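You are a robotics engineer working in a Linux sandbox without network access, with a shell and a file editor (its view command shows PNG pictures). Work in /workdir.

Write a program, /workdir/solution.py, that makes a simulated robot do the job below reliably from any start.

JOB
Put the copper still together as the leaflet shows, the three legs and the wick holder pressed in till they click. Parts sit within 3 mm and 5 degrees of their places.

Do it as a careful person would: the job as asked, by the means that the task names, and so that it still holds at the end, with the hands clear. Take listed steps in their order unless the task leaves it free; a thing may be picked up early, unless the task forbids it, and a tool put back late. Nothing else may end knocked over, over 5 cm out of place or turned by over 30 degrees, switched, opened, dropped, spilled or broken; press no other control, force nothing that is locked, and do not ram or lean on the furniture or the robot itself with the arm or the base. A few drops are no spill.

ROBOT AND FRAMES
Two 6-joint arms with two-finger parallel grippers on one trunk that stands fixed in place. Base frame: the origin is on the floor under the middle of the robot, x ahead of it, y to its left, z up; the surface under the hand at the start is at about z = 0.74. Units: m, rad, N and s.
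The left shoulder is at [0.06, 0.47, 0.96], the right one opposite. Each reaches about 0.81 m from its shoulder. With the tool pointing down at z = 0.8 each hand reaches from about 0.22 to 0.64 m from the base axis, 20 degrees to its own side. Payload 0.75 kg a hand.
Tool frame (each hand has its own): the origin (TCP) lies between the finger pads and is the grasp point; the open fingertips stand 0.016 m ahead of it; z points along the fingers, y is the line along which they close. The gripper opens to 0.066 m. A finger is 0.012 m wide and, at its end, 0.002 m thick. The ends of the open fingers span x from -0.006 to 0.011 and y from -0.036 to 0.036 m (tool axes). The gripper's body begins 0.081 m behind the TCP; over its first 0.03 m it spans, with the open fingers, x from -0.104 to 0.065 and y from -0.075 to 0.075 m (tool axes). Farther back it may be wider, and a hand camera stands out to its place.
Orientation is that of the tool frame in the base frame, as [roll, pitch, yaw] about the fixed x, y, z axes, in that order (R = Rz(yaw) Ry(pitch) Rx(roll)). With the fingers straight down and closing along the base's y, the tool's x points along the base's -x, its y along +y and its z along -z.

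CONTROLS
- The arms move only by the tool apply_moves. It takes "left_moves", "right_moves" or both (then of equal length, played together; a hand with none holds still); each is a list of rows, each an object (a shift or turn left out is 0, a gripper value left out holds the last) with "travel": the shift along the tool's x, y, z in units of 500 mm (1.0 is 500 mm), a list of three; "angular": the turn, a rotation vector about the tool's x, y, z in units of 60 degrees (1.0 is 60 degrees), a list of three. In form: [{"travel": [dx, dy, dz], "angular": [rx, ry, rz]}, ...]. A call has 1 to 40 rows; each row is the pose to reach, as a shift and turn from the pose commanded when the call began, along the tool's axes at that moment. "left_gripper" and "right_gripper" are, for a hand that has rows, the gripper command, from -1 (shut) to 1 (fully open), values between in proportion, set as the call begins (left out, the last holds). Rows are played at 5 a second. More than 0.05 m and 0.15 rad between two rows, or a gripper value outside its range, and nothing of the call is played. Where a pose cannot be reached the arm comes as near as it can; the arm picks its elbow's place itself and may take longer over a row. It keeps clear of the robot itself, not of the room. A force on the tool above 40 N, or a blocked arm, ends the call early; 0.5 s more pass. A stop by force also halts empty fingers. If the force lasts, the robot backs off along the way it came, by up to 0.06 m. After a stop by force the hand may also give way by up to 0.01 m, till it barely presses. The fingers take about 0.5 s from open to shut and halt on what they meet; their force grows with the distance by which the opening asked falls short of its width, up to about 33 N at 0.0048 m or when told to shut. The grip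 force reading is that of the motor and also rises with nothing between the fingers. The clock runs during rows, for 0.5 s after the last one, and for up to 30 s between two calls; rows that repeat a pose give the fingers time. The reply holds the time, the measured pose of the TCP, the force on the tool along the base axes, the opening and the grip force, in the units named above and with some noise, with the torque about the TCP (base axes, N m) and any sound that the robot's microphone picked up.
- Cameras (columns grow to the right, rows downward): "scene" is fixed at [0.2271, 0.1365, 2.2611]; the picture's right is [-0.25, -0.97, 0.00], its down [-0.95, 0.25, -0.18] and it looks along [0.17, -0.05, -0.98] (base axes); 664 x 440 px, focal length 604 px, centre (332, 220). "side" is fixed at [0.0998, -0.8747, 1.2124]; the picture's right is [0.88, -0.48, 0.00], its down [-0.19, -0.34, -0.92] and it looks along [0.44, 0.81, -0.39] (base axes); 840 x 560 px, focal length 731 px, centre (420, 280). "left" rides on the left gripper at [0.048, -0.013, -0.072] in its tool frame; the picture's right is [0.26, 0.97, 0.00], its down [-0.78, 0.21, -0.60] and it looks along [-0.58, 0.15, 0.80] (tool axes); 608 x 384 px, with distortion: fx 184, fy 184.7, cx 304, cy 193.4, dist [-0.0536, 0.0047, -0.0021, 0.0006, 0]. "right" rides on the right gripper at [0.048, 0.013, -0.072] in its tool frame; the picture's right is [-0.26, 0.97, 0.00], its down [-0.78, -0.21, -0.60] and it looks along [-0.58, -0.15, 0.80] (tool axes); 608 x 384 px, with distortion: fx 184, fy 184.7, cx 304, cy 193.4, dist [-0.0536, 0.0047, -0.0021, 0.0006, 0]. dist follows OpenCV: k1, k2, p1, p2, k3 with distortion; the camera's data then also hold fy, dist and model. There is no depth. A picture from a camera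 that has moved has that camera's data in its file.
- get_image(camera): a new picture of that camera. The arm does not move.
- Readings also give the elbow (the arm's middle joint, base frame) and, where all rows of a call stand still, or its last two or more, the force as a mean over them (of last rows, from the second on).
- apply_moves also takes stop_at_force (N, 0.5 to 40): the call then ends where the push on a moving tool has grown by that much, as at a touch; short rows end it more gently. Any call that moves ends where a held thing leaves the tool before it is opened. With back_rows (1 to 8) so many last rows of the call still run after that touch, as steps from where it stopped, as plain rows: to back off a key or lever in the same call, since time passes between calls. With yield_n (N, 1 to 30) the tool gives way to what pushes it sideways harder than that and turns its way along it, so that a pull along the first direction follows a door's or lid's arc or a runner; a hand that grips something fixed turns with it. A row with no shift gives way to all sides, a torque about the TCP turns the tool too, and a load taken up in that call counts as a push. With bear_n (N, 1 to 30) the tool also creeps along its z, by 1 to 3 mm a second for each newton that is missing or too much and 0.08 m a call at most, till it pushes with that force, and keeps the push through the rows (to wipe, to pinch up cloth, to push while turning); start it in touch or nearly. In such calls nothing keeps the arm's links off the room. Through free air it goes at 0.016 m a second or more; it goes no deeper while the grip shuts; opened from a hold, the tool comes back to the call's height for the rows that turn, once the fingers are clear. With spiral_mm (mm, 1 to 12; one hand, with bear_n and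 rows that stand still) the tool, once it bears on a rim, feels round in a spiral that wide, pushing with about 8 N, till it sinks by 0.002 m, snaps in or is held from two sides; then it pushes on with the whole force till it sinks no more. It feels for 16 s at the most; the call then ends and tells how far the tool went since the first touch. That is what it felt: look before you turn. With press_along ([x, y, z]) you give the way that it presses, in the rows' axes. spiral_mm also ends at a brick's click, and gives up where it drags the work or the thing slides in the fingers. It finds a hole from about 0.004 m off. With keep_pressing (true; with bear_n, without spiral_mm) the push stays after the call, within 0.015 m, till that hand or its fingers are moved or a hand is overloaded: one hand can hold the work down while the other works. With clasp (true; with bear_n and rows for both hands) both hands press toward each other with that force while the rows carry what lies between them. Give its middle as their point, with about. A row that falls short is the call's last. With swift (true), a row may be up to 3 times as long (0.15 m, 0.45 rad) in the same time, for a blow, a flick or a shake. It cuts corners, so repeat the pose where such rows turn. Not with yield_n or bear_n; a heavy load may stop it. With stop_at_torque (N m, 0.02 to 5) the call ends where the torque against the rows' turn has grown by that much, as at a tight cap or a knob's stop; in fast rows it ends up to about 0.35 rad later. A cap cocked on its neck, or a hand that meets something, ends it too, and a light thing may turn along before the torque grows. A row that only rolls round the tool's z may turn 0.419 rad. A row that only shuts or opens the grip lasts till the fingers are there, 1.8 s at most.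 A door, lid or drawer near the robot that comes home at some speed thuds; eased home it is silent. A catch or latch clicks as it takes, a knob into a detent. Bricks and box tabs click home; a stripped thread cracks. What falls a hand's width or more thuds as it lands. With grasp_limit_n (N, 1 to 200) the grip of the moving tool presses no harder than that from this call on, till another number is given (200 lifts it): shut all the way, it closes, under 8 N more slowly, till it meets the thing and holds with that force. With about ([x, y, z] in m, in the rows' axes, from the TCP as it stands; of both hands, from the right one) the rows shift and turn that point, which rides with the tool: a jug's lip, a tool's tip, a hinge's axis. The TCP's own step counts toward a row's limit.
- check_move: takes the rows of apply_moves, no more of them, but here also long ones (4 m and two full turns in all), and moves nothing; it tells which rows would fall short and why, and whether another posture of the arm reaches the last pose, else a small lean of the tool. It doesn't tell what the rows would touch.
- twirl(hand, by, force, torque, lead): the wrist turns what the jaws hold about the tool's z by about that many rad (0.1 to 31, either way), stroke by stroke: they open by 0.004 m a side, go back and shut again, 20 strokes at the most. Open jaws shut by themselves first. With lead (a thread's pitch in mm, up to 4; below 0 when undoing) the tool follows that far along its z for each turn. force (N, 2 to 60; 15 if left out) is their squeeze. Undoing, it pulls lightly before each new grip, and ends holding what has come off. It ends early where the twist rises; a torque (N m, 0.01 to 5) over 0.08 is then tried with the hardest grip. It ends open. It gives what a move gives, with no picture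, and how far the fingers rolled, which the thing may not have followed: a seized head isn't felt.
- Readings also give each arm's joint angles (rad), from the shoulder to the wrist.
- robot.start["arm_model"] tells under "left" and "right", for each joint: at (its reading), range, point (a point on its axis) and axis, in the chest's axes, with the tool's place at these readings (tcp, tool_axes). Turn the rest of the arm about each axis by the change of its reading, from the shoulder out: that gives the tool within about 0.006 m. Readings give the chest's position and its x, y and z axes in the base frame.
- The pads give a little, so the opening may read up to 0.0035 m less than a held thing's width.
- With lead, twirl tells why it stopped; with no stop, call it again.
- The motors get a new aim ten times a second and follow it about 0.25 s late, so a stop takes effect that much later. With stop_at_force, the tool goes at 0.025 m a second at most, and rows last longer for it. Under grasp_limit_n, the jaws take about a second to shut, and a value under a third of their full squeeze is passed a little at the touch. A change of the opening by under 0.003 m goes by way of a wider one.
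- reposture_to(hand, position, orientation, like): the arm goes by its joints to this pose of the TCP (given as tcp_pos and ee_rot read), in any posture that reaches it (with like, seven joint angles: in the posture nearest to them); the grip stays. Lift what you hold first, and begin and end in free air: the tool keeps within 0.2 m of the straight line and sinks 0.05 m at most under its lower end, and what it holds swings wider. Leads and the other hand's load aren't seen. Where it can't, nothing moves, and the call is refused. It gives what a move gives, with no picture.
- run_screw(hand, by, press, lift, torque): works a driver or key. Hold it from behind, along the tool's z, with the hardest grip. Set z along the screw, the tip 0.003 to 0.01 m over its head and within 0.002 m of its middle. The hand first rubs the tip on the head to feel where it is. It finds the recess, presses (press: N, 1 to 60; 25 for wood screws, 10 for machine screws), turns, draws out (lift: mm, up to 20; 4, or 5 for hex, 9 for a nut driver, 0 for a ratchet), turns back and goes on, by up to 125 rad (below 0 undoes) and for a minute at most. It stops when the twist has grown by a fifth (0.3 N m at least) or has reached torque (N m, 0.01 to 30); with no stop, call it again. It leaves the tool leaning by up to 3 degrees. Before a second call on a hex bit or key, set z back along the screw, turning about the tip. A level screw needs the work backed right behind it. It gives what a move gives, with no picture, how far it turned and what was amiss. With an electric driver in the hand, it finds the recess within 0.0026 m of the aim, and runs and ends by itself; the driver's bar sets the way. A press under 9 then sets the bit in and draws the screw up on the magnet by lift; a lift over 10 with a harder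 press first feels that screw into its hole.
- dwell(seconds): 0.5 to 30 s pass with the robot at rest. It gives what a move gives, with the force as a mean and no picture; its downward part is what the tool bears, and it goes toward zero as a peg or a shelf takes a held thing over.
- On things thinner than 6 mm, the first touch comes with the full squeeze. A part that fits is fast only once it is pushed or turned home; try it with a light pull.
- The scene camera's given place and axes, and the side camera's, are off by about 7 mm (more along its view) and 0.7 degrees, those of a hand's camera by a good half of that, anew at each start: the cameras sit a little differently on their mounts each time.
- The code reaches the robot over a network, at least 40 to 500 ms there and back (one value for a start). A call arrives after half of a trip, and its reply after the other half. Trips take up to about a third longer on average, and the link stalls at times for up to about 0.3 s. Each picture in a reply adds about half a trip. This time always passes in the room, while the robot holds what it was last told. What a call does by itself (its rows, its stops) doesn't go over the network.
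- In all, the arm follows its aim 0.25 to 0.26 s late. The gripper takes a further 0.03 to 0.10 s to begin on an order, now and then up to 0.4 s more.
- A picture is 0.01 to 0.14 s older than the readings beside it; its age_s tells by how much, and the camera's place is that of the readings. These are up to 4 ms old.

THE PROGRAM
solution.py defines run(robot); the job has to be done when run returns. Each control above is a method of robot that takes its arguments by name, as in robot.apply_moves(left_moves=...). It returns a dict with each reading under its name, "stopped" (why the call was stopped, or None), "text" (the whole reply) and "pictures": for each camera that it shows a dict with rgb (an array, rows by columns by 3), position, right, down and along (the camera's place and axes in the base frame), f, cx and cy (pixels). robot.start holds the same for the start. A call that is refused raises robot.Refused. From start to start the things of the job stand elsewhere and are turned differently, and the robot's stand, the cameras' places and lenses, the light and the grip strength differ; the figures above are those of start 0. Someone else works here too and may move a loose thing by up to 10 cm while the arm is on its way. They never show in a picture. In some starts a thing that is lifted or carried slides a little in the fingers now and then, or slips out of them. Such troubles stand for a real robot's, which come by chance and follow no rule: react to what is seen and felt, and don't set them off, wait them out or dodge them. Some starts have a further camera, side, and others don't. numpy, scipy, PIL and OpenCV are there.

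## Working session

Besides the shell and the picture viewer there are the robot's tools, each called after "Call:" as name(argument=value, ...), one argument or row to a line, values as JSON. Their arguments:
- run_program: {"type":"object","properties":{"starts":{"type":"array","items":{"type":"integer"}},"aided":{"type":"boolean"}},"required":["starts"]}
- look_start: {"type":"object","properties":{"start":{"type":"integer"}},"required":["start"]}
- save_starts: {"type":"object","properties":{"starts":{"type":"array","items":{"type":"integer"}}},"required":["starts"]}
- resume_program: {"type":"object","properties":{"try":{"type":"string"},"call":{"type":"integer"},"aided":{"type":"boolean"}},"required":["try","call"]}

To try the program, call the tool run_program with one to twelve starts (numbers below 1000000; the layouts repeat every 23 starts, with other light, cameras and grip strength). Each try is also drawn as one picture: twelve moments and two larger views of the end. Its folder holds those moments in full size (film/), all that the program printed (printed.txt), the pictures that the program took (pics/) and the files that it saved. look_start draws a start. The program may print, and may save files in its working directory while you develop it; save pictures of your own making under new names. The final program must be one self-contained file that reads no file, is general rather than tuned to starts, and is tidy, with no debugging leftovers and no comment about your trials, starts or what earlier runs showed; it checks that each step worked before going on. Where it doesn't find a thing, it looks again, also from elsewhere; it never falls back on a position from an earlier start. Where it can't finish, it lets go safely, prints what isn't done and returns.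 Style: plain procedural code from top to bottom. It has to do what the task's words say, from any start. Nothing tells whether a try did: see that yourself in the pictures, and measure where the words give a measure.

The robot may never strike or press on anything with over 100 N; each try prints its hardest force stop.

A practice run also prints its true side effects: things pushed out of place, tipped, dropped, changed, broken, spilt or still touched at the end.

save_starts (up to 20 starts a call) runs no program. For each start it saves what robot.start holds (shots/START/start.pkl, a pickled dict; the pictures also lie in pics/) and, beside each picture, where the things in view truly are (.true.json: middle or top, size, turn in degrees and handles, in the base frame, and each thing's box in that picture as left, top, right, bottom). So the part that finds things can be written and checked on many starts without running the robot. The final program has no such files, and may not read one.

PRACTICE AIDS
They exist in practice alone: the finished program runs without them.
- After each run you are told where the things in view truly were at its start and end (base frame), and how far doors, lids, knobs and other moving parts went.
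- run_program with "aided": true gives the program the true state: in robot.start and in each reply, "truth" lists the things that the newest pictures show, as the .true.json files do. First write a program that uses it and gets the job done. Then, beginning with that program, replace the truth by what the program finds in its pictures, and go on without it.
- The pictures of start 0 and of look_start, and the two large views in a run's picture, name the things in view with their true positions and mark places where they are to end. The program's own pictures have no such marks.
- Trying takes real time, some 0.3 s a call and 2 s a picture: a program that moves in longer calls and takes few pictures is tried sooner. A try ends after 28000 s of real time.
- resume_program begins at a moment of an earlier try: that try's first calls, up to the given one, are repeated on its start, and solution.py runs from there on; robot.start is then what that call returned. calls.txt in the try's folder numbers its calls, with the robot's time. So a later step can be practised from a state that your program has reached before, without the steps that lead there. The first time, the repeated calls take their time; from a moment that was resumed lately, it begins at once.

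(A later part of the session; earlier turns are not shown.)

```bash
cd /workdir; cat src/g_move.py
```

```text
# ---------------------------------------------------------------- moving the arms
# Friction leaves each joint behind its AIM by some slack, on the side it came from, so the aims lead by as much.

BAND, EASE = np.array([2.2, 3.5, 5.3, 3, 3.7, 3.3]) * 1e-3, np.array([1, 0.7, 2.5, 2, 3, 3]) * 1e-3
SAG = np.array([0, 10, 2, 0, 4, 0]) * 1e-3
MOUNT = {'left': frame((0.0483, -0.0128, -0.0727), rot((-0.5437, -0.4187, 1.2642))),
         'right': frame((0.0482, 0.0129, -0.0724), rot((-0.4481, -0.5824, 1.7593)))}
STIFFNESS = np.array([150, 240, 240, 25, 90, 10])
AIM, BIAS, READ, CLICKED = {}, {}, {}, set()


def slack(q):
    """How far friction holds each joint back; the shoulder's grows with the arm's reach."""
    out = np.linalg.norm(apply(links(q)[1], Z * FOREARM)[..., :2], axis=-1, keepdims=True)
    return BAND + 0.034 * out * np.eye(6)[1]


def listen(reply):
    if 'snap' in reply.get('text', ''):
        CLICKED.update(name for name in map(held, HANDS) if name in CLICKING)
    return reply


def note(reply):
    """Takes in the readings of a reply."""
    listen(reply)
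    for hand in HANDS:
        roll, pitch, yaw = reply[hand + '_ee_rot']
        READ[hand] = frame(reply[hand + '_tcp_pos']) @ about(2, yaw) @ about(1, pitch) @ about(0, roll)
        q = joints_for(inv(SHOULDER[hand]) @ READ[hand] @ screw(BIAS[hand]))
        if np.isnan(q).any():
            q = np.delete(reply[hand + '_joint angles'], 2) * ([-1, 1, 1, -1, 1, -1] if hand == 'left' else 1)
        if np.abs(q - JOINTS.get(hand, q)).max() > 0.005:
            loosen(hand, np.abs(q - JOINTS[hand]).max())
        JOINTS[hand], OPENING[hand] = q, reply[hand + '_opening']
        if held(hand) and OPENING[hand] < 0.0025:
            forget(held(hand))
    return reply


def send(robot, hand, aims, **options):
    """Plays rows through some joint aims."""
    for k in range(0, len(aims), 40):
        rows = [dict(travel=(D[:3, 3] / 0.5).tolist(), angular=(rotvec(D[:3, :3]) / (60 * DEG)).tolist())
                for D in inv(links(AIM[hand] - SAG)[2]) @ links(np.array(aims[k:k + 40]) - SAG)[2]]
        reply = note(robot.apply_moves(**{hand + '_moves': rows}, **options))
        AIM[hand] = aims[k + len(rows) - 1]
        if reply['stopped']:
            AIM[hand] = JOINTS[hand] + SAG
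            break
    return reply


def follow(robot, hand, postures, touching=False, **options):
    """Takes an arm through some postures, first taking up the slack of the joints that turn back."""
    postures = np.vstack([JOINTS[hand], postures])
    if not np.isfinite(postures).all():
        return dict(stopped='out of reach', text='')
    k = np.arange(len(postures))
    lead = slack(postures) * np.tanh((postures[np.minimum(k + 2, k[-1])] - postures[np.maximum(k - 4, 0)]) / EASE)
    aims = postures + lead
    aims = np.vstack([AIM[hand], aims[int(np.abs(aims[0] - AIM[hand]).max() < 0.009):]])
    while stride(hand, aims).max() > 0.042:
        step, u = spread(np.ceil(stride(hand, aims) / 0.04 + 1e-6).astype(int))
        aims = np.vstack([aims[0], aims[step] + (u + 0.5 / np.bincount(step)[step])[:, None] * np.diff(aims, axis=0)[step]])
    reply = send(robot, hand, [*aims[1:], aims[-1]], **options)
    if not touching:
        # Part of any miss is chance and passes, so after a short move only part of it is laid to the aim.
        AIM[hand] = AIM[hand] + min(1, 0.4 + 3 * np.ptp(postures, axis=0).max()) * (JOINTS[hand] + lead[-1] - AIM[hand])
    return reply


def glide(robot, hand, T, step=0.008, **options):
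    """Takes the tool along a straight line."""
    start = world(hand)
    count = int(max(np.linalg.norm((T - start)[:3, 3]), 0.15 * np.linalg.norm(rotvec(inv(start)[:3, :3] @ T[:3, :3]))) / step) + 1
    return follow(robot, hand, reach(hand, np.array([blend(start, T, (k + 1) / count) for k in range(count)])), **options)


def go(robot, hand, goal):
    """Takes an arm to a posture round whatever is in the way."""
    if np.abs(goal - JOINTS[hand]).max() < 0.02:
        return True
    way = find_way(hand, goal)
    return way is not None and not follow(robot, hand, way)['stopped']


def travel(robot, hand, goal, *then):
    """Like go, but the other arm is sent home if it bars the way or the postures that are to follow."""
    postures, points = np.array([goal, *then]), hand_skin(0.066, held(hand))
    if not np.isfinite(postures).all():
        return False
    maps = heights(things(), other(hand), [JOINTS[other(hand)]])
    alone = clearance(heights(things()), hand, postures, points)
    if np.any(clearance(maps, hand, postures, points) < np.minimum(alone, 0.017) - 0.001) or find_way(hand, goal) is None:
        go(robot, other(hand), HOME[other(hand)])
    return go(robot, hand, goal)


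def grip(robot, hand, opening):
    """Sets the fingers while the arm holds still, and waits until they have opened that far or have shut and stand still."""
    for _ in range(5):
        before = OPENING[hand]
        reply = send(robot, hand, [AIM[hand]] * 2, **{hand + '_gripper': float(opening / 0.033 - 1)})
        if abs(OPENING[hand] - opening) < 0.002 or opening == 0 and abs(OPENING[hand] - before) < 0.001:
            break
    return reply


def push(robot, hand, point, force):
    """Leads the joints by as much as makes the tool push straight down on a point with that force."""
    give = joint_twists(JOINTS[hand]).T @ np.r_[-Z, cross(point - SHOULDER[hand][:3, 3], -Z)] * force / STIFFNESS
    aim = JOINTS[hand] + give + slack(JOINTS[hand]) * np.tanh(give / EASE)
    return send(robot, hand, [(AIM[hand] + aim) / 2, aim, aim, aim])


def withdraw(robot, hand, rise=0.05):
    """Lifts what a hand holds, or lifts it clear of what is between its open fingers, as far as the arm reaches."""
    for share in (1, 0.7, 0.4):
        T = frame(share * rise * (Z if held(hand) else way_out(world(hand)))) @ world(hand)
        if allowed(reach(hand, T)):
            return glide(robot, hand, T)
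    return follow(robot, hand, [raised(hand, JOINTS[hand], rise)])


# ---------------------------------------------------------------- looking

ASIDE = {hand: HOME[hand] * [-1.2, 1, 1, 1, 1, 1] for hand in HANDS}
TOUR = ((0.45, 0.2), (0.6, 0.16), (0.68, 0.38), (0.52, 0.42), (0.34, 0.42), (0.34, 0.14), (0.46, 0.02))
MISSES, USUAL, DONE = {}, {}, set()


def snap(robot, camera):
    """A new view. A hand's picture also gives that hand's pose more finely than the readings do."""
    picture = listen(robot.get_image(camera=camera))['pictures'][camera]
    if camera in HANDS:
        T = camera_pose(picture) @ inv(MOUNT[camera])
        BIAS[camera] = 0.5 * (BIAS[camera] + twist_of(inv(READ[camera]) @ T))
        q = joints_for(inv(SHOULDER[camera]) @ T)
        JOINTS[camera] = q if np.isfinite(q).all() else JOINTS[camera]
    elif camera + ' eye' not in POSE:
        enter(camera + ' eye', camera_pose(picture), (5, 5, 8), 0.6)
    return make_view(camera, picture)


def look(robot, cameras, keen=(), tries=1):
    """Takes pictures and brings the model into line with them. The things in keen get a wider search if they don't fit.
    Gives the share of each thing's edges that was found."""
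    views, names = [snap(robot, camera) for camera in cameras], [name for name in things() if name != 'leaflet']
    result = best_fit(views, names, tries, (6, 3) if tries == 1 else (9, 5, 3))
    for name in keen:
        if result['match'].get(name, 1) < max(0.35, 0.85 * USUAL.get(name, 0.5)) and result['count'][name] > 25:
            kept = COV.copy()
            doubt(name, *(((2, 2, 0), 1) if name in DONE else (4, 8) if name in PARTS else ((6, 6, 0), (0, 0, 3))))
            x = best_fit(views, [part for part in names if rides_with(part, name)], 10, (18, 10, 5, 3))['x']
            x[:SLOT[name].start], x[SLOT[name].stop:] = np.split(result['x'], [SLOT[name].start, SLOT[name].stop])[::2]
            wider = fit(views, names, (4, 3), x)
            trace('wider', name, result['match'][name], wider['match'].get(name), wider['score'] - result['score'])
            if wider['match'].get(name, 0) > max(0.43, result['match'][name] + 0.05) and wider['score'] > result['score']:
                result = wider
            else:
                COV[:] = kept
    for name, match in accept(result)['match'].items():
        if result['count'][name] > 50 and match < 0.24:
            MISSES[name] = MISSES.get(name, 0) + 1
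        elif result['count'][name] > 50 and match > 0.36:
            MISSES[name], USUAL[name] = 0, match
    return result['match']


def look_at(robot, hand, point, fars=(0.15, 0.2, 0.27), downs=(20, 35, 50), unlike=()):
    """Brings a hand's camera where it sees a point well, from another side than some given eyes."""
    q, eyes, merit = lookouts(hand, point, fars, downs, heights())
    if len(q):
        near = [name for name in things() if name in PARTS and np.linalg.norm(centre(name) - point) < 0.02]
        bodies = [(SOLIDS[name], world(name)) for name in things() if name not in near and PARENT[name] != hand]
        merit += 4 * visible(bodies, point + 0.012 * np.array([Z, X, -X, Y, -Y]), eyes) - 6 * np.linalg.norm(eyes - point, axis=1)
        for eye in unlike:
            merit += 2.5 * np.minimum(angle(eyes - point, eye - point), 0.7)
    return any(travel(robot, hand, q[k]) for k in np.argsort(-merit)[:3])


def nearer(point):
    return HANDS[int(point[1] < 0)]


def views_of(robot, hand, points, fars, downs):
    """A hand's view of each of some points, each from another side than the one before."""
    eyes = []
    for point in points:
        if look_at(robot, hand, point, fars, downs, eyes):
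            view = snap(robot, hand)
            accept(best_fit([view], things(), 3, (10, 6, 3)))
            eyes = [world(hand + ' eye')[:3, 3]]
            yield view


def tour(hand):
    return [np.array([x, y if hand == 'left' else -y, TABLE + 0.03]) for x, y in TOUR]


def examine(robot, name, T):
    """Looks from near at a place where a part may be, and takes it into the model if it is there."""
    point = apply(T, MIDDLE[name])
    views = list(views_of(robot, nearer(point), [point] * 3, SIZE[name] + np.array([0.125, 0.155, 0.19]), (15, 30, 42)))
    recognise(name, views, [unroll(view) for view in views], BENCH[np.linalg.norm(BENCH - point[:2], axis=1) < 0.1], [T], True, 15)


def overviews(robot, views):
    """Ever more views of the bench: those at hand, then one from above, then each hand's of its half."""
    if views:
        yield views
    for hand in HANDS:
        travel(robot, hand, ASIDE[hand])
    views = [snap(robot, 'scene')]
    yield views
    for hand in HANDS:
        views = views + list(views_of(robot, hand, tour(hand), (0.26, 0.32), (5, 18, 32)))
        travel(robot, hand, ASIDE[hand])
        yield views


def find(robot, name, views=()):
    """Looks for a thing anew all over the bench, and for a part from near wherever it seems to be."""
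    riders, tried = {part: POSE[part] for part in things() if PARENT[part] == name}, []
    for lost in (*riders, name):
        forget(lost)
    MISSES[name] = 0
    for views in overviews(robot, views):
        sheets = [unroll(view) for view in views]
        if name not in PARTS:
            recognise(name, views, sheets, BENCH, enough=10 if len(views) == 1 else 30)
        for evidence, _, T in ranked(search(name, views, sheets, BENCH, True)) if name in PARTS else ():
            if name not in POSE and evidence > 0 and sum(np.linalg.norm(T[:3, 3] - P) < 0.04 for P in tried) < 1 + (evidence > 10):
                tried += [T[:3, 3]] * (1 + (len(views) > 1))
                trace('examine', name, evidence, T[:3, 3] * 1000, len(views))
                examine(robot, name, T)
        if name in POSE:
            for part, T in riders.items():
                enter(part, T, 1, 1, name)
            return True
    return False


def confirm(robot, name):
    """Looks from two sides, if need be, whether a thing is where the model has it."""
    point, eyes = centre(name), []
    fars, downs = ((0.15, 0.2, 0.27), (20, 35, 50, 65)) if name in PARTS else ((0.26, 0.32), (5, 18, 32))
    for _ in range(2):
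        if look_at(robot, nearer(point), point, fars, downs, eyes):
            eyes.append(world(nearer(point) + ' eye')[:3, 3])
            if look(robot, [nearer(point)], [name]).get(name, 0) > 0.33:
                return True
    return False


def review(robot):
    """Takes a closer look at the things whose edges were missed, and looks for those that are gone."""
    for name in things():
        if name in POSE and MISSES.get(name, 0) > (name in PARTS):
            trace('review', name, MISSES[name])
            place = POSE[name], 1, 1, PARENT[name]
            if not confirm(robot, name) and find(robot, name):
                DONE.discard(name)
            elif name not in POSE and (name in DONE or name in FURNITURE):
                enter(name, *place)  # it is nowhere else, so it is taken to be hidden
            MISSES[name] = 0


def begin(robot):
    """Sets up the model with what is known of any such robot, and swings the arms out of the view from above."""
    for hand in HANDS:
        enter(hand + ' root', SHOULDER[hand], (5, 2, 1.5), (0.3, 0.6, 0.1))
        enter(hand + ' joints', np.zeros(6), (12, 8, 8), (1.8, 1.5, 2.2), hand + ' root')
        enter(hand + ' flange', EYE, 1, 0.4, hand + ' joints')
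        enter(hand, EYE, 0.4, 0.09, hand + ' flange')
        enter(hand + ' eye', MOUNT[hand], (3, 3, 4.5), 0.3, hand)
        BIAS[hand] = np.zeros(6)
    note(robot.start)
    for hand in HANDS:
        AIM[hand] = JOINTS[hand]
        follow(robot, hand, [raised(hand, JOINTS[hand], 0.05), np.r_[JOINTS[hand][:1], HOME[hand][1:]], ASIDE[hand]], **{hand + '_gripper': 1})


def gauge_camera(robot, hand):
    """Looks over a hand's half of the bench, and learns from the large things how its arm and camera are off."""
    views, eyes = [], []
    for point in tour(hand):
        if look_at(robot, hand, point, (0.3, 0.34), (5, 18, 32), eyes):
            view = snap(robot, hand)
            if len(views) < 2:
                accept(best_fit([view], [hand + ' finger', hand + ' thumb'], 8, (14, 8, 5, 3)))
            result = best_fit([view], things(), *((14, (24, 14, 8, 5, 3)) if len(views) < 2 else (3, (10, 6, 3))))
            trace('tour', hand, {k: round(v, 2) for k, v in result['match'].items()})
            if result['match'].get('base', 1) < 0.3 and result['count']['base'] > 90:
                find(robot, 'base')
                result = best_fit([view], things(), 14, (24, 14, 8, 5, 3))
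            accept(result)
            views.append(view)
            eyes = [world(hand + ' eye', view['joints'])[:3, 3]]
    travel(robot, hand, ASIDE[hand])
    return views


def survey(robot):
    """Finds the large things from above, looks over the bench with each hand, and finds the parts."""
    views = [snap(robot, 'scene')]
    sheets = [unroll(views[0])]
    for name in ('base', *FURNITURE):
        evidence, _, T = ranked(search(name, views, sheets, BENCH))[0]
        if evidence > 4:
            enter(name, T, (4, 4, 0.2), (0.05, 0.05, 1.5))
    accept(fit(views, things(), (5, 3)))
    views = gauge_camera(robot, 'left') + gauge_camera(robot, 'right') + [snap(robot, 'scene')]
    sort_out(views)
    for name in ('base', *PARTS):
        if name not in POSE:
            find(robot, name, views)


def sort_out(views):
    sheets = [unroll(view) for view in views]
    for name in FURNITURE[1:]:
        guesses = [world(name) @ at(x, y) for x, y in ((0, 0), (9, 0), (-9, 0), (0, 9), (0, -9)) if name in POSE]
        recognise(name, views, sheets, BENCH, guesses)
    for name in sorted(PARTS, key=lambda part: (part not in HOLDERS, -SIZE[part])):
        recognise(name, views, sheets, BENCH, [world(tray) @ T for tray, T in HOLDERS.get(name, ()) if tray in POSE])
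```

```bash
cd /workdir; cat src/f_plan.py
```

```text
# ---------------------------------------------------------------- room to move

CELL, CORNER, MARGINS = 0.002, np.array([-0.14, -0.9]), np.float32([2, 6, 10, 18, 34]) * np.float32(MM)
# The very tips are left off, so that they may come down on the table.
FINGER_SKIN = np.minimum(np.vstack([skin(FINGERS[1][:1], 0.006), skin(FINGERS[1][1:2], 0.012)]), [1, 1, 0.0143])
GRIPPER_SKIN, LIMB_SKIN, TRUNK_SKIN = skin(GRIPPER + HOUSING, 0.016), skin(LIMB, 0.03), skin(TRUNK, 0.004)
HOME = {'left': np.array([-0.5, -0.6, 2.05, 0, 1.4, 0]), 'right': np.array([0.5, -0.6, 2.05, 0, 1.4, 0])}


def hand_skin(opening, load=None):
    """Points on the gripper, and on what it holds, in the tool's frame."""
    finger = FINGER_SKIN + Y * opening / 2
    carried = [apply(POSE[load], skin(SOLIDS[load], 0.008))] if load else []
    return np.vstack([finger, finger * [1, -1, 1], GRIPPER_SKIN, *carried])


def arm_skin(hand, q, points):
    fore = POSE[hand + ' root'] @ links(q)[1]
    return np.concatenate([apply(tool_at(hand, q), points), apply(fore, LIMB_SKIN)], -2)


def cells(P):
    i, j = np.moveaxis(((P[..., :2] - CORNER) / CELL).astype(int), -1, 0)
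    return np.clip(i, 0, 599), np.clip(j, 0, 899)


def heights(without=(), arm=None, postures=(), opening=0.066):
    """Maps of how high everything stands, each widened by one of the margins. An arm may count too, in some postures."""
    top, disc = np.full((600, 900), TABLE, np.float32), cv2.getStructuringElement(cv2.MORPH_ELLIPSE, (5, 5))
    for q in postures:
        upper = POSE[arm + ' root'] @ links(q)[0] @ frame(R=swing(Z, unit(UPPER_ARM)))
        P = np.vstack([arm_skin(arm, q, hand_skin(opening, None if held(arm) in without else held(arm))), apply(upper, LIMB_SKIN)])
        np.maximum.at(top, cells(P), np.float32(P[:, 2] + 0.01))
    top = cv2.dilate(top, np.ones((15, 15)))
    standing = [name for name in things() if name not in without and PARENT[name] not in HANDS]
    P = np.vstack([TRUNK_SKIN] + [apply(world(name), SKIN[name]) for name in standing])
    np.maximum.at(top, cells(P), np.float32(P[:, 2]))
    maps = [cv2.dilate(top, np.ones((3, 3)))]
    for growth in np.diff(MARGINS):
        maps.append(cv2.dilate(maps[-1], disc, iterations=round(growth / 2 / CELL)))
    return cv2.merge(maps)


def clearance(maps, hand, q, points):
    """For each posture, how far the arm stays above or beside all that is in the maps."""
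    gaps = [np.zeros(0)]
    for k in range(0, len(q), 50):
        P = arm_skin(hand, q[k:k + 50], points)
        room = np.minimum(np.float32(P[..., 2:]) - maps[cells(P)], MARGINS)
        gaps.append(np.maximum.reduce(list(np.moveaxis(room, -1, 0))).min(1))
    return np.concatenate(gaps)


def strain(q):
    """How awkward postures are: twisted, stretched or near a limit."""
    tight = np.maximum(0, 1 - np.minimum(q - LOWEST, HIGHEST - q) / [0.3, 0.1, 0.4, 0.5, 0.3, 0.4])
    return np.where(allowed(q), (q[..., 3] / 1.6) ** 2 + (q[..., 5] / 2.2) ** 2 + 2 * np.sum(tight ** 2, -1), np.inf)


def stride(hand, q):
    """The length of each step between postures, with turns counted at 0.3 m."""
    T = tool_at(hand, q)
    turn = np.arccos(np.clip((np.sum(T[1:, :3, :3] * T[:-1, :3, :3], (1, 2)) - 1) / 2, -1, 1))
    return np.maximum(np.linalg.norm(np.diff(T[:, :3, 3], axis=0), axis=1), 0.3 * turn)


def raised(hand, q, rise):
    """A posture that much higher up, drawn in where the arm doesn't reach straight above."""
    T = frame(Z * rise) @ tool_at(hand, q)
    drawn_in = q - np.eye(6)[1] * rise / np.linalg.norm((T - SHOULDER[hand])[:2, 3])
    return next((up for up in (reach(hand, T), drawn_in, (q + drawn_in) / 2) if allowed(up)), q)


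def find_way(hand, goal):
    """Postures along a free way to a goal, spaced by the room there is; None if there is no such way."""
    maps = heights((), other(hand), [JOINTS[other(hand)]])
    start, points = JOINTS[hand], hand_skin(OPENING[hand], held(hand))
    if not np.isfinite(goal).all():
        return None
    cramped = min(0.002, clearance(heights(), hand, start[None], points)[0])
    ends = np.maximum(clearance(maps, hand, np.array([start, goal]), points), [cramped, 0.002])
    ways = []
    for first in (0, 0.04, 0.09, 0.16, 0.25):
        for last in (0, 0.04, 0.09, 0.16, 0.25):
            a, b = raised(hand, start, first), raised(hand, goal, last)
            drawn_in = np.r_[(a + b)[:1] / 2, HOME[hand][1:3], (a + b)[3:] / 2]
            for via in ([], [raised(hand, (a + b) / 2, 0.08)], [drawn_in], [np.r_[a[:1], drawn_in[1:]], np.r_[b[:1], drawn_in[1:]]]):
                corners = np.array([start, a, *via, b, goal])
                ways.append((np.abs(np.diff(corners, axis=0)) @ [0.5, 0.5, 0.4, 0.15, 0.2, 0.1], corners))
    best = 0.45, None
    for lengths, corners in sorted(ways, key=lambda way: way[0].sum()):
        leg, u = spread(np.ceil(lengths / 0.02 + 1e-6).astype(int))
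        q = np.vstack([start, corners[leg] + u[:, None] * np.diff(corners, axis=0)[leg], goal])
        T, gap = tool_at(hand, q)[:, :3, 3], clearance(maps, hand, q, points)
        need = np.min([end + 0.25 * np.linalg.norm(T - T[k], axis=1) for end, k in zip(ends, (0, -1))], 0)
        room = np.min(np.where(gap >= need - 0.001, 1, (gap + 0.006) / np.clip(need + 0.006, 0.006, 0.04)))
        if room > best[0]:
            best = room, (q, gap)
        if room > 0.99:
            break
    if best[1] is None:
        return None
    q, gap = best[1]
    rows = np.r_[0, np.cumsum(stride(hand, q) / np.clip(np.minimum(gap[1:], gap[:-1]) + 0.004, 0.012, 0.036) + 1e-6)]
    at_rows = rows[-1] * (1 - (1 - np.linspace(0, 1, int(rows[-1] * 1.15) + 3)[1:]) ** 1.15)
    return np.stack([np.interp(at_rows, rows, column) for column in q.T], 1)


# ---------------------------------------------------------------- where to look from

def lookouts(hand, point, fars, downs, maps):
    """Postures that show a point clear of the fingers: joints, camera places, how good each is."""
    far, down, bearing, roll = (a.ravel() for a in np.meshgrid(fars, np.radians(downs), np.arange(24) * 15 * DEG, [-0.7, 0, 0.7]))
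    T = frame(point) @ about(2, bearing) @ about(1, np.pi - down) @ about(2, roll)
    T[:, :3, 3] -= far[:, None] * T[:, :3, 2]
    q = reach(hand, T @ inv(frame(POSE[hand + ' eye'][:3, 3], rot(-16 * DEG * Y))))
    q, eyes = q[allowed(q)], T[allowed(q), :3, 3]
    gap = clearance(maps, hand, q, hand_skin(0.066, held(hand)))
    merit = 60 * gap - strain(q) - 0.3 * np.abs(q - JOINTS[hand]).max(1)
    return q[gap > 0.017], eyes[gap > 0.017], merit[gap > 0.017]


def visible(bodies, points, eyes):
    """The share of some points that each eye sees."""
    return np.mean([cast(bodies, p, unit(eyes - p))[0] > np.linalg.norm(eyes - p, axis=1) for p in points], 0)


# ---------------------------------------------------------------- how to hold a part

PINCH = np.array([3.0, 0, 9]) * MM
LEANS = np.r_[0, np.outer([10, 18, 25, 32, 40, 47, 55, 65, 78, 90, 105, 120, 135, 150, 165], [1, -1]).ravel(), 180]
FAR_LEANS = np.outer([40, 44, 48, 52, 56, 60], [1, -1]).ravel()


def grips_at(site, width, turns=(0,), leans=LEANS, cost=0.0, short=0.0):
    """Tool poses that pinch a part across the z axis of a site, or that much short of it, each with the part's width
    there and a cost."""
    poses = [site @ about(2, turn * DEG) @ about(1, np.pi - lean * DEG) @ frame(-PINCH - short * MM * Z) for turn in turns for lean in leans]
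    return [(T, width * MM, cost + 2 * (T[2, 2] + 1)) for T in poses]


def ring_grips(leans, **more):
    return sum((grips_at(at(yaw=a) @ at(43.5, 0, 4), 21, (90, -90), leans, **more) for a in (0, 20, 40, 60, 80, 100)), [])


def pipe_grips(x, z, slope, **more):
    return grips_at(at(x, 0, z) @ about(1, (90 + slope) * DEG), 11.4, range(0, 360, 15), np.outer([50, 70, 90, 110, 130], [1, -1]).ravel(), **more)


def clear_of(name, grip):
    """Whether the fingers, opened a little, and the gripper's body stay off the part they are to hold."""
    P = apply(grip[0], hand_skin(min(0.066, grip[1] + 0.005)))
    P = P[np.linalg.norm(P - MIDDLE[name], axis=1) < SIZE[name] + 0.01]
    return all(distance(solid, apply(inv(solid['place']), P)).min() > 0.0005 for solid in SOLIDS[name] if solid['hides'])


GRIPS = {'burner': grips_at(at(z=19), 48) + grips_at(at(z=24), 48, leans=FAR_LEANS, cost=1, short=4)
         + grips_at(at(z=38), 22, leans=FAR_LEANS, cost=2, short=1),
         'wick holder': grips_at(at(z=14.5), 23.6) + grips_at(at(z=26.5), 6.8, cost=3),
         **{leg: grips_at(at(z=66), 16) + grips_at(at(z=62), 16, leans=LEANS[9:], cost=0.5, short=3) for leg in LEGS},
         'ring': ring_grips(LEANS[:13]) + ring_grips([0], cost=1, short=3.7) + ring_grips([12, -12], cost=1.5, short=4.9),
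         'pot': grips_at(at(z=63), 56.8),
         'grid': grips_at(at(z=23), 14) + grips_at(at(z=1), 50, leans=LEANS[13:], cost=3),
         'column': grips_at(at(z=33), 56.8),
         'onion head': grips_at(at(z=50), 19) + grips_at(at(z=48), 19, leans=LEANS[13:], cost=1, short=3),
         'bottle': grips_at(at(z=29), 36) + grips_at(at(z=57), 17.6, cost=0.3),
         'funnel': grips_at(at(z=34), 38),
         'bracket': grips_at(at(0, 52, 21), 21.8, (0, 180)) + grips_at(at(0, 52, 21), 21.8, (90, -90), cost=0.3)
         + grips_at(at(0, 52, 24), 30.8, (45, 135, 225, 315), FAR_LEANS, cost=3)
         + sum((grips_at(at(yaw=a) @ at(0, 32.9, 7.6), 6.2, (0, 180), LEANS[:13], cost=12) for a in (-65, -40, 40, 65)), []),
         'cooling pot': grips_at(at(z=65), 57.4),
         'coil': grips_at(at(z=82), 19) + grips_at(at(z=35), 50, cost=3),
         'pipe': pipe_grips(-8, 47.6, 9.6) + pipe_grips(-42, 49.9, -3.6, cost=1) + pipe_grips(22, 42.5, 9.6, cost=1)
         + pipe_grips(-8, 47.6, 9.6, cost=1, short=3),
         'thermometer': grips_at(at(z=21), 30) + grips_at(at(z=18.5), 30, leans=LEANS[11:], cost=0.3)}
GRIPS = {name: [np.array(column) for column in zip(*[grip for grip in grips if clear_of(name, grip)])] for name, grips in GRIPS.items()}


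def likenesses(name):
    """The turns about its own z that leave a part as it is."""
    count = 36 if name in ROUND else 3 if name == 'ring' else 1
    return about(2, np.arange(count) * 2 * np.pi / count)


def way_out(T):
    """The way up from a grip that keeps a part between the fingers."""
    return unit(Z - T[..., 2:3, 1] * T[..., :3, 1])


def openings(width):
    """How far to open the fingers about a part, with room to spare and without."""
    return np.minimum(0.066, width + np.array([0.016, 0.008]))


def opening_at(hand, q, name, width):
    """The wider of the two openings, if there is room for it in that posture."""
    wide, narrow = openings(width)
    return wide if clearance(heights([name]), hand, q[None], hand_skin(wide))[0] > 0.003 else narrow


def grip_merits(hand, T, width, maps, rise=0.05):
    """How good tool poses are for coming down to from that high; minus infinity where they won't do."""
    merit, above = np.full(len(T), -np.inf), T.copy()
    above[:, :3, 3] += rise * way_out(T)
    q, over = reach(hand, T), reach(hand, above)
    cost = np.maximum(strain(q), strain(over)) + 10 * (np.abs(q - over).max(1) > 0.8)
    wide, narrow = (hand_skin(opening) for opening in openings(width))
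    k = np.flatnonzero(cost < 6)
    k = k[clearance(maps, hand, q[k], narrow) > 0.0019]
    gap = clearance(maps, hand, (q + over)[k] / 2, narrow)
    merit[k] = np.where(gap > 0.0019, -cost[k] - 0.01 / np.maximum(np.minimum(gap, clearance(maps, hand, q[k], wide)), 0.002), -np.inf)
    return merit


def grip_table(hand, name, pose, maps, rise=0.05, wanted=True):
    """For each grip of a part at a pose: how good it is at best, and the tool's pose in the part's frame for that."""
    poses, widths, _ = GRIPS[name]
    G = likenesses(name) @ poses[:, None]
    T = pose @ G
    merit = np.full(G.shape[:2], -np.inf)
    for width in np.unique(widths):
        k = (T[..., 2, 2] < 0.1) & ((widths == width) & wanted)[:, None]
        if k.any():
            merit[k] = grip_merits(hand, T[k], width, maps, rise)
    return merit.max(1), G[np.arange(len(G)), merit.argmax(1)]


def resting_poses(name, maps, far_from=(), steady=True):
    """Poses in which a part could be put by for a moment, on flat spots with room round them, among the trays and the base."""
    floors = np.vstack([apply(world(floor), SKIN[floor]) for floor in FLOORS if floor in POSE])
    between = cv2.fillConvexPoly(np.zeros(maps.shape[:2], np.uint8), cv2.convexHull(np.int32(cells(floors)[::-1]).T.copy()), 1)
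    table = cv2.dilate(between, np.ones((25, 25)))
    room = np.max([cv2.distanceTransform(table * (np.abs(maps[..., 0] - floor) < 0.003), cv2.DIST_L2, 5)
                   for floor in (TABLE, TABLE + 0.008)], 0) * CELL
    spots = BENCH[room[cells(BENCH)] > 0.006]
    merit = np.minimum(room[cells(spots)] - SIZE[name], 0.03) - 0.07 * np.linalg.norm(spots - [0.36, 0], axis=1)
    for point in far_from:
        merit[np.linalg.norm(spots - point[:2], axis=1) < 0.19] = -np.inf
    for _ in range(12):
        spot = spots[merit.argmax()]
        merit[np.linalg.norm(spots - spot, axis=1) < 0.06] = -np.inf
        for tilt in [tilt for tilt in [0] * (name != 'pipe' or not steady) + other_rests(name) if tilt < 2.5]:
            for yaw in np.arange(1 if name in ROUND and tilt == 0 else 12) * 30 * DEG:
                pose = frame([*spot, ground(spot) + rest_height(name, tilt)]) @ about(2, yaw) @ about(0, tilt) @ frame(-MIDDLE[name])
                P = apply(pose, SKIN[name])
                low = P[:, 2] < P[:, 2].min() + 0.011
                if room[cells(P[low])].min() > 0.006 and np.all(P[~low, 2] > maps[cells(P[~low])][:, 2]):
                    yield pose


def grip_tables(name, maps):
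    """For each hand, the tables for taking a part from where it is and for putting it on its seat."""
    return ({hand: grip_table(hand, name, squared(world(name)), maps, wanted=hand != PARENT[name]) for hand in HANDS},
            {hand: grip_table(hand, name, seat(name), maps, STEPS[name][2] * MM + 0.022)[0] - GRIPS[name][2] for hand in HANDS})


def best_plan(name, first, merits, pose):
    total, hand = max([(first[hand][0] + merits[hand], hand) for hand in HANDS], key=lambda pair: pair[0].max())
    return total.max(), dict(hand=hand, grip=first[hand][1][total.argmax()], width=GRIPS[name][1][total.argmax()], halfway=pose)


def plans_by_table(name, first, last, maps, far_from):
    """Plans to put a part by where a new grip takes it to its seat, or at least does better."""
    for pose in resting_poses(name, maps, far_from):
        here = {hand: grip_table(hand, name, pose, maps, wanted=np.isfinite(np.maximum(first[hand][0], last[hand])))[0] for hand in HANDS}
        merit, plan = best_plan(name, first, {hand: here[hand] - GRIPS[name][2] / 2 for hand in HANDS}, pose)
        onward = max((here[hand] + last[hand]).max() for hand in HANDS)
        hope = -30 - 10 * angle(pose[:3, 2], Z) - 30 * np.linalg.norm(pose[:2, 3] - [0.36, 0])
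        yield merit + max(onward, hope) - 3 - 3 * (name in TOTTERING and pose[2, 2] > 0.99), plan


def plans_by_hand(name, first, last, maps):
    """Plans to hold a part out for the other hand, which takes it at another place and from another side."""
    poses, widths, _ = GRIPS[name]
    tips, bodies = (np.linalg.norm(P - P[:, None], axis=2) for P in (apply(poses, PINCH), apply(poses, -0.12 * Z)))
    apart = 300 * np.minimum(tips, 0.06) + 100 * np.minimum(bodies, 0.22)
    for hand in HANDS:
        taker = other(hand)
        for yaw in np.arange(12) * 30 * DEG:
            pose = frame([0.35, 0, 0.95]) @ about(2, yaw) @ frame(-MIDDLE[name])
            here, grips = grip_table(hand, name, pose, maps, wanted=np.isfinite(first[hand][0]))
            giving = first[hand][0] + here
            taking = grip_table(taker, name, pose, maps, wanted=np.isfinite(last[taker]))[0] + last[taker]
            promise = giving + np.max(taking + apart, 1)
            for k in [k for k in np.argsort(-promise)[:4] if np.isfinite(promise[k])]:
                held_out = heights([name], hand, [reach(hand, pose @ grips[k])], widths[k])
                onward = grip_table(taker, name, pose, held_out, wanted=np.isfinite(taking))[0] + last[taker]
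                plan = dict(hand=hand, grip=first[hand][1][k], width=widths[k], halfway=pose @ grips[k] @ inv(first[hand][1][k]))
                yield giving[k] + onward.max() - 6, dict(plan, held_out=True)


def plan_carry(name, far_from=()):
    """How to take a part to its seat, or else halfway: to a pose from which a new grip does better, or far from
    some points. Gives the hand, its pose in the part's frame, the width there and that halfway pose, or None."""
    holder = PARENT[name] in HANDS and PARENT[name]
    maps = heights([name], holder, [JOINTS[holder]], OPENING[holder]) if holder else heights([name])
    first, last = grip_tables(name, maps)
    best = best_plan(name, first, last, None) if len(far_from) == 0 else (-np.inf, None)
    if best[0] < -9 and not holder and any(np.isfinite(first[hand][0]).any() for hand in HANDS):
        for choice in plans_by_table(name, first, last, maps, far_from):
            best = max(best, choice, key=lambda choice: choice[0])
            if best[0] > -8:
                break
        if best[0] < -15 and name not in ROUND and len(far_from) == 0:
            best = max([best, *plans_by_hand(name, first, last, maps)], key=lambda choice: choice[0])
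    trace('plan', name, best[1] and best[1]['hand'], best[0], best[1] and best[1]['halfway'] is not None and best[1]['halfway'][:3, 2:].T.ravel() * 100)
    return best[1] if np.isfinite(best[0]) else None


def in_the_way(name):
    """The fewest loose parts without which the hands would get at a part and at its seat."""
    def free(gone):
        first, last = grip_tables(name, heights([name, *gone]))
        return max(first[hand][0].max() for hand in HANDS) + max(last[hand].max() for hand in HANDS) > -np.inf

    gone = [part for part in PARTS if part != name and PARENT.get(part, 'lost') is None]
    if not free(gone):
        return []
    for part in sorted(gone, key=lambda part: (part not in HOLDERS, -np.linalg.norm(centre(part) - centre(name)))):
        if free(set(gone) - {part}):
            gone.remove(part)
    return gone


# ---------------------------------------------------------------- the leaflet's steps: what each part sits on, where, how deep

STEPS = {'burner': ('base', at(*POT_AXIS, 16.8), 5.4), 'wick holder': ('burner', at(z=30), 8),
         **{leg: ('base', at(*POT_AXIS + hole, 11), 11.2) for leg, hole in zip(LEGS, LEG_HOLES)},
         'ring': ('base', at(*POT_AXIS, 89.2), 9), 'pot': ('ring', at(z=-2.7), 7.7), 'grid': ('pot', at(z=54.4), 15.6),
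         'column': ('pot', at(z=60), 10), 'onion head': ('column', at(z=35.4), 10.6),
         'bottle': ('base', at(*COOLER_AXIS, 17), 5.2), 'funnel': ('bottle', at(z=46.5), 13.5),
         'bracket': ('base', at(*COOLER_AXIS, 140.6), 33.4), 'cooling pot': ('bracket', at(z=-36.3), 43.9),
         'coil': ('cooling pot', at(z=14.4), 63.6), 'pipe': ('coil', at(-72.5, 0, 78.5), 9.5),
         'thermometer': ('pipe', at(-72.5, 0, 56.1), 13.7)}
CLICKING, TOTTERING = ('wick holder', *LEGS), ('wick holder', 'funnel', 'cooling pot', 'thermometer', *LEGS)
FEET = {name: np.zeros((1, 3)) for name in PARTS}
FEET.update(ring=np.c_[LEG_HOLES, np.zeros(3)] * MM, bracket=np.array([[0, 52, 0], [0, 26, 0]]) * MM,
            pipe=np.array([[-72.5, 0, 27.7], [72.5, 0, 0]]) * MM)


def squared(T, within=4):
    """A pose set upright if it is so within some degrees."""
    return T if angle(T[:3, 2], Z) > within * DEG else frame(T[:3, 3], swing(T[:3, 2], Z) @ T[:3, :3])


def seat(name):
    """Where a part belongs, on its support as that stands now. The pipe spans from the onion head to the coil."""
    support, place, _ = STEPS[name]
    if name == 'pipe':
        head, coil = apply(world('onion head'), Z * 0.053), apply(world('coil'), Z * 0.088)
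        return frame((head + coil) / 2 - Z * 0.0234) @ about(2, heading(coil - head))
    return squared(world(support) @ place, 90)
```

```bash
cd /workdir; cat src/b_shapes.py src/c_model.py; tools/build.sh
```

```text
# ---------------------------------------------------------------- the kit, in mm

def square(x, y, half, zs, stuff):
    return block((x - half, x + half), (y - half, y + half), zs, stuff)


def finger(side):
    """One finger in the tool's frame with the grip shut; its inner face slopes away from the tip."""
    def face(x, z, off=0.0):
        return x, side * (0.2 + 0.093 * (16 - z) + off), z

    tip = [face(8.8, 16), face(-1.4, 16)]
    back = [face(8.8, 16, 1), (18.5, side * 20.1, -30)]
    root = [(x, side * y, z) for x, z in ((20, -40), (25, -44), (27.5, -50), (26.5, -57), (20, -85), (-22, -85), (-24, -55))
            for y in (6, 26)]
    return [hull(tip + back + [face(-1.4, 16, 1), face(19.5, -38), face(-24.3, -50), (19.5, side * 23, -38),
                               (-24.3, side * 26, -50), face(-24, -60), face(20, -60)], DARK, drawn=False),
            hull(root, DARK, drawn=False),
            mark([face(19.5, -38), *tip, face(-24.3, -50)], -side * Y),
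            mark([face(10.7, -42), face(2.6, -2.1), face(-15.2, -53)], -side * Y), mark(back, X)]


POT_AXIS, COOLER_AXIS, BASE_TOP = np.array([-65.0, -4.0]), np.array([80.0, -4.0]), 22.2
LEG_HOLES = 44 * level(np.radians([90, 210, 330]))[:, :2]
LEGS = ('first leg', 'second leg', 'third leg')
LEG = [lathe([(0, 0, STEEL), (4.5, 0), (5.5, 1), (5.5, 12.2, GREEN), (8, 12.2), (8, 78), (3.9, 78, STEEL), (3.9, 85.5),
              (2.5, 87), (0, 87)])]
SOLIDS = {
    'base': [block((-135, 135), (-66, 66), (0, BASE_TOP), WALNUT), mouth(*POT_AXIS, BASE_TOP, 24.5),
             mouth(*COOLER_AXIS, BASE_TOP, 18.6), *[mouth(*POT_AXIS + hole, BASE_TOP, 5.9) for hole in LEG_HOLES],
             square(80, 48, 7.9, (BASE_TOP, 141.3), BRASS), square(80, 48, 4.9, (141.3, 174), BRASS),
             mark([(x, y, BASE_TOP) for x, y in ((-18, -59.2), (52, -59.2), (52, -44.7), (-18, -44.7), (-18, -59.2))])],
    'left tray': [block((-125, 125), (-160, 160), (0, 8), PINE), block((-108, 108), (108, 141.6), (8, 21.8), PINE),
                  mouth(38.2, 125, 21.8, 6.4), mouth(86, 125, 21.8, 3.4),
                  *[block((-111, -1), (y - 2.8, y + 2.8), (8, 16.5), PINE) for y in (-115, -65)]],
    'right tray': [block((-125, 125), (-160, 160), (0, 8), PINE), square(-71.8, 130, 13.8, (8, 49), PINE),
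                   square(73.2, 130, 13.8, (8, 21.6), PINE), square(88.1, 50, 21.9, (8, 19.7), PINE),
                   square(80.1, -60, 17.9, (8, 23.9), PINE)],
    'leaflet': [hull([(x, y + k, z) for x in (-214, 214) for y, z in ((0, 3), (153, 260)) for k in (0, 3)], PAPER),
                block((-212, 212), (4, 193), (0, 3), PAPER),
                hull([(x, y, z) for x in (-130, 130) for y, z in ((8, 0), (135, 210), (170, 0))], PAPER, drawn=False)],
    'burner': [lathe([(0, 0, STEEL), (23, 0), (24, 1), (24, 26), (22, 28.4, STEEL), (11, 32.2), (11, 38), (6.3, 38),
                      (6.3, 26), (0, 26)])],
    'wick holder': [lathe([(0, 0, BRASS), (5, 0), (6, 1), (6, 8.2), (11.8, 8.2), (11.8, 17), (4, 17), (4, 20),
                           (3.4, 20, WHITE), (3.4, 27), (2.4, 28), (0, 28)])],
    **{leg: LEG for leg in LEGS},
    'ring': [lathe([(33, 0, GREEN), (54, 0), (54, 5), (33, 5)]), *[mouth(*hole, 5, 4.5) for hole in LEG_HOLES]],
    'pot': [lathe([(0, 0, COPPER), (30.9, 0), (30.9, 4.3), (39.1, 11), (41.5, 20), (41.7, 29), (40.5, 37), (37, 45),
                   (29.3, 53.5), (28.4, 54, BRASS), (28.4, 70), (26, 70), (26, 55, COPPER), (38, 29), (30, 5), (0, 5)])],
    'grid': [lathe([(0, 0, STEEL), (25, 0), (25, 1.7), (3.3, 1.7), (3.3, 14.8), (7, 14.8), (7, 25), (6, 26), (0, 26)])],
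    'column': [lathe([(23, 0, BRASS), (24.8, 0), (25.6, 0.8), (25.6, 9.5, COPPER), (28.4, 9.5), (28.4, 46), (26.5, 46),
                      (26.5, 11.5, BRASS), (23, 9.5)])],
    'onion head': [lathe([(0, 0, BRASS), (24.6, 0), (25.4, 0.8), (25.4, 10.4, COPPER), (29, 10.5), (30.5, 14), (30.9, 20),
                          (28.9, 26), (23.6, 32), (12.9, 37.5), (9.5, 42.1, BRASS), (9.5, 53), (7.2, 53),
                          (5.1, 51.5), (5.1, 40), (0, 40)])],
    'bottle': [lathe([(0, 0, BROWN), (17, 0), (18, 1), (18, 36), (17.2, 41.5), (8.8, 48.8), (8.8, 60), (6, 60), (6, 45),
                      (0, 45)])],
    'funnel': [lathe([(0, 0, WHITE), (4.3, 0), (4.3, 13.8), (8.4, 14), (19, 27.2), (19, 36), (16.7, 36), (16.7, 28.2),
                      (0, 15)])],
    'bracket': [lathe([(29.8, 0, GREEN), (36, 0), (36, 7.6), (29.8, 7.6)]), square(0, 52, 10.9, (0, 30), GREEN),
                block((-7, 7), (33, 43), (0, 7.6), GREEN, drawn=False),
                mark([(5.2 * a, 52 + 5.2 * b, 30) for a, b in ((1, 1), (1, -1), (-1, -1), (-1, 1), (1, 1))])],
    'cooling pot': [lathe([(0, 0, COPPER), (3.5, 0), (3.5, 9.8), (25.5, 9.8), (28.7, 11.8), (28.7, 44.3, BRASS), (33, 44.3),
                           (33, 47.5), (28.7, 47.5, COPPER), (28.7, 78), (27.5, 78), (27.5, 11.8), (0, 11.8)])],
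    'coil': [lathe([(21, 0.4, COPPER), (22, 0.4), (24, 1.4), (25, 3.4), (25, 49.5), (24, 51.5), (22, 52.5), (20, 51.5),
                    (19, 49.5), (19, 3)], plain=23),
             lathe([(0, 68, COPPER), (4, 68, BRASS), (9.5, 72.1), (9.5, 88), (7.2, 88), (5.2, 86.5), (5.2, 74), (0, 74)])],
    'pipe': [lathe([(0, 27.7, BRASS), (4.5, 27.7), (4.5, 37.4), (8.1, 37.4), (8.1, 39.6), (7.3, 39.6, COPPER), (7.3, 69.8),
                    (4.1, 69.8), (4.1, 58), (0, 58)], at(-72.5)),
             lathe([(0, 0, BRASS), (4.5, 0), (4.5, 9.7), (8.1, 9.7), (8.1, 12), (6.2, 12, COPPER), (6.2, 19), (5.7, 21),
                    (5.7, 29.7), (0, 29.7)], at(72.5)),
             tube((-68.5, 0, 48.2), (-27, 0, 50.8), 5.7, COPPER), tube((-27, 0, 50.8), (68, 0, 34.7), 5.7, COPPER),
             tube((68, 0, 34.7), (72.5, 0, 29.7), 5.7, COPPER)],
    'thermometer': [lathe([(0, 0, STEEL), (2.5, 0), (2.5, 13.9), (15, 13.9), (15, 23, WHITE), (0, 23)])],
}
FURNITURE, FLOORS = ('leaflet', 'left tray', 'right tray'), ('left tray', 'right tray', 'base')
PARTS = [name for name in SOLIDS if name != 'base' and name not in FURNITURE]
ROUND = [name for name in PARTS if name not in ('ring', 'bracket', 'pipe')]
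SKIN = {name: skin(solids, 0.003 if name in PARTS else 0.004) for name, solids in SOLIDS.items()}
MIDDLE = {name: Z * (P[:, 2].min() + P[:, 2].max()) / 2 for name, P in SKIN.items()}
MIDDLE['base'] = Z * BASE_TOP * MM
SIZE = {name: np.linalg.norm(P - MIDDLE[name], axis=1).max() for name, P in SKIN.items()}

HOLDERS = {'ring': [('left tray', at(-56, -90, 16.5, yaw)) for yaw in range(0, 120, 15)], 'pipe': [('right tray', at(0.7, 130, 11.7))],
           **{leg: [('left tray', at(x, 125, 9.6))] for leg, x in zip(LEGS, (-5, -47, -89))}}
SWATCHES = {COPPER: '78310d a24f1a 7f2b06 5c1b05 ac470d aa5e2a 6e3415 ab6c41 4c0d02 cf996e 2e0601',
            BRASS: '6c3e0f 5f2904 925c0d 804306 9e7220 7f5729 491602 bd9847 bc9f6f f2ebc1 2d1304 2a0801',
            GREEN: '568564 71936f 37371f 827b5e 373017 6c5c37 433415 546143 9eaf9c 2b3e29 292f1c',
            STEEL: 'f8f8f3 cdc5b7 bba882 ae956a c9b99d 988d7a b28f5a 7d6e57 97703d 8b8e89 636052 605139',
            WHITE: 'fdfefb f2ece0 d0c5ad b4a283 87816d 937c5d a8a99c 4f4939 70583c 575548',
            BROWN: '351209 421d11 6a2f1d 2a120b 56351e 4f2a11 3a2114 6a3a29 3d1909 37271a 644436',
            WALNUT: 'b3793a 955c26 ce9352 6c3d17 ac8052 7d532b b58f6a c2a78e e9e1d8 48210a',
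            PINE: 'e0c797 ad9a6b fcf6ca a58957 c6b998 fdfdea 745d34 b68c4e 735227 75613e 5d3815',
            PAPER: 'a1957d cbb7a0 c8c2af b39d7e 776b58 8a7557 7c5e3e 4e402c 46301c 5a2e15'}

FINGERS = {side: finger(side) for side in (1, -1)}
GRIPPER = [block((-28, 28), (-72, 72), (-112, -81), DARK, drawn=False), block((-25, 26), (-60, 60), (-81, -68.5), DARK, drawn=False),
           block((-104, -28), (-28, 28), (-140, -81), DARK, drawn=False), block((-36, 36), (-36, 36), (-215, -112), DARK, drawn=False)]
HOUSING = [block((25, 66), (-36, 36), (-112, -62), DARK)]
LIMB = [block((-35, 35), (-35, 35), (0, 300), DARK, drawn=False)]
TRUNK = [block((60, 168), (-620, 620), (830, 835), DARK), *[lathe([(0, 990, DARK), (80, 990), (0, 1000)], at(60, y)) for y in (470, -470)]]


# ---------------------------------------------------------------- the arm's geometry

HANDS = ('left', 'right')
SHOULDER = {'left': frame((0.06, 0.47, 0.96)), 'right': frame((0.06, -0.47, 0.96))}
UPPER_ARM, FOREARM, WRIST_TO_TCP = np.array([0.0595, 0, 0.3]), 0.3, 0.1998
LOWEST, HIGHEST = np.array([-2.9, -1.6, 0.42, -2.9, 0.13, -2.9]), np.array([2.9, 1.205, 2.9, 2.9, 2.12, 2.9])


def links(q):
    """Frames of the upper arm, forearm and tool, seen from the shoulder."""
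    upper = about(2, q[..., 0]) @ about(1, q[..., 1])
    fore = upper @ frame(UPPER_ARM) @ about(1, q[..., 2])
    wrist = fore @ frame(Z * FOREARM) @ about(2, q[..., 3]) @ about(1, q[..., 4]) @ about(2, q[..., 5])
    return upper, fore, wrist @ frame(Z * WRIST_TO_TCP)


def joints_for(T):
    """Joint angles for tool poses seen from the shoulder, elbow up; not a number where out of reach."""
    wrist = T[..., :3, 3] - WRIST_TO_TCP * T[..., :3, 2]
    out, up, upper = np.hypot(wrist[..., 0], wrist[..., 1]), wrist[..., 2], np.linalg.norm(UPPER_ARM)
    crook = np.arctan2(UPPER_ARM[0], UPPER_ARM[2])
    cosine = (out ** 2 + up ** 2 - upper ** 2 - FOREARM ** 2) / (2 * upper * FOREARM)
    bend = np.arccos(np.where(np.abs(cosine) < 1, cosine, np.nan))
    lift = np.arctan2(out, up) - np.arctan2(FOREARM * np.sin(bend), upper + FOREARM * np.cos(bend))
    M = about(1, -lift - bend) @ about(2, -heading(wrist)) @ T
    return np.stack([heading(wrist), lift - crook, bend + crook, np.arctan2(M[..., 1, 2], M[..., 0, 2]),
                     np.arccos(np.clip(M[..., 2, 2], -1, 1)), np.arctan2(M[..., 2, 1], -M[..., 2, 0])], -1)


def joint_twists(q):
    """The twist that each joint gives the tool, as columns, in the shoulder's frame."""
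    upper, fore, tool = links(q)
    wrist = apply(fore, Z * FOREARM)
    axes = np.array([Z, upper[:3, 1], upper[:3, 1], fore[:3, 2], (fore @ about(2, q[3]))[:3, 1], tool[:3, 2]])
    return np.c_[cross(np.array([0 * Z, 0 * Z, fore[:3, 3], wrist, wrist, wrist]), axes), axes].T


# ---------------------------------------------------------------- what is believed
# Every thing, camera and arm has a pose in its parent's frame and six entries in one shared covariance.
# An arm is a chain: root, joints (with their offsets), flange, and the hand itself, whose pose is a passing error.

POSE, PARENT, SLOT = {}, {}, {}
COV = np.zeros((6 * 38, 6 * 38))
JOINTS, OPENING = {}, {}


def enter(name, T, shifts, turns, parent=None):
    """Takes a thing into the model afresh, this uncertain (mm, degrees) along and about its own axes."""
    k = SLOT.setdefault(name, slice(6 * len(SLOT), 6 * len(SLOT) + 6))
    POSE[name], PARENT[name] = T, parent
    COV[k, :] = COV[:, k] = 0
    doubt(name, shifts, turns)


def doubt(name, shifts, turns):
    sigma = np.r_[np.ones(3) * shifts * MM, np.ones(3) * turns * DEG * [1, 1, name not in ROUND]]
    spreads = adjoint(frame(MIDDLE.get(name, 0))) * sigma
    COV[SLOT[name], SLOT[name]] += spreads @ spreads.T


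def forget(name):
    POSE.pop(name, None)
    PARENT.pop(name, None)


def loosen(hand, way):
    """A hand's passing error fades, and a new one comes, as its joints go that far (rad)."""
    keep, k = np.exp(-way / 0.5), SLOT[hand]
    POSE[hand] = screw(keep * twist_of(POSE[hand]))
    COV[k, :] *= keep
    COV[:, k] *= keep
    doubt(hand, 0.4 * np.sqrt(1.02 - keep ** 2), 0.09 * np.sqrt(1.05 - keep ** 2))


def world(name, joints=None):
    if name is None:
        return EYE
    T = POSE[name]
    if T.ndim == 1:
        T = links((joints or JOINTS)[name.split()[0]] + T)[2]
    return world(PARENT[name], joints) @ T


def centre(name):
    return apply(world(name), MIDDLE[name])


def basis(name, joints=None):
    """How the errors of the model move a thing: a twist in the world for each of them."""
    if name is None:
        return np.zeros((6, len(COV)))
    B = basis(PARENT[name], joints)
    if POSE[name].ndim == 1:
        B[:, SLOT[name]] = adjoint(world(PARENT[name])) @ joint_twists((joints or JOINTS)[name.split()[0]] + POSE[name])
    else:
        B[:, SLOT[name]] = adjoint(world(name, joints))
    return B


def correct(x):
    for name, T in POSE.items():
        POSE[name] = T + x[SLOT[name]] if T.ndim == 1 else T @ screw(x[SLOT[name]])


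def hand_over(name, parent):
    """Lets a thing ride with another parent from now on."""
    T, F = world(name), np.eye(len(COV))
    F[SLOT[name]] = adjoint(inv(T)) @ (basis(name) - basis(parent))
    COV[:] = F @ COV @ F.T
    POSE[name], PARENT[name] = inv(world(parent)) @ T, parent


def rides_with(name, parent):
    return name is not None and (name == parent or rides_with(PARENT[name], parent))


def held(hand):
    return next((name for name in PARTS if PARENT.get(name) == hand), None)


def tool_at(hand, q):
    return POSE[hand + ' root'] @ links(q + POSE[hand + ' joints'])[2] @ POSE[hand + ' flange'] @ POSE[hand]


def reach(hand, T):
    """The joint readings that truly put the tool at these poses."""
    return joints_for(inv(POSE[hand + ' root']) @ T @ inv(POSE[hand + ' flange'] @ POSE[hand])) - POSE[hand + ' joints']


def allowed(q, beyond=0.0):
    """Whether postures keep within the joints' ranges, or that little beyond, with the wrist ahead of the shoulder."""
    ahead = UPPER_ARM[0] * np.cos(q[..., 1]) + UPPER_ARM[2] * np.sin(q[..., 1]) + FOREARM * np.sin(q[..., 1] + q[..., 2])
    return np.all((q > LOWEST - beyond) & (q < HIGHEST + beyond), -1) & (ahead > 0.07)


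def other(hand):
    return HANDS[hand == 'left']


def things():
    return [name for name in POSE if name in SOLIDS]


def arm_bodies(hand, joints, opening):
    tool, (upper, fore, _) = world(hand, joints), POSE[hand + ' root'] @ np.array(links(joints[hand]))
    return {hand + ' finger': (FINGERS[1], tool @ frame(Y * opening / 2)), hand + ' thumb': (FINGERS[-1], tool @ frame(-Y * opening / 2)),
            hand + ' gripper': (GRIPPER, tool), hand + ' forearm': (LIMB, fore),
            hand + ' upper arm': (LIMB, upper @ frame(R=swing(Z, unit(UPPER_ARM))))}


def scenery(view):
    """All known bodies as they stood when a picture was taken."""
    bodies = {name: (SOLIDS[name], world(name, view['joints'])) for name in things()}
    for hand in HANDS:
        bodies.update(arm_bodies(hand, view['joints'], view['opening'][hand]))
    return bodies
2020 solution.py
```

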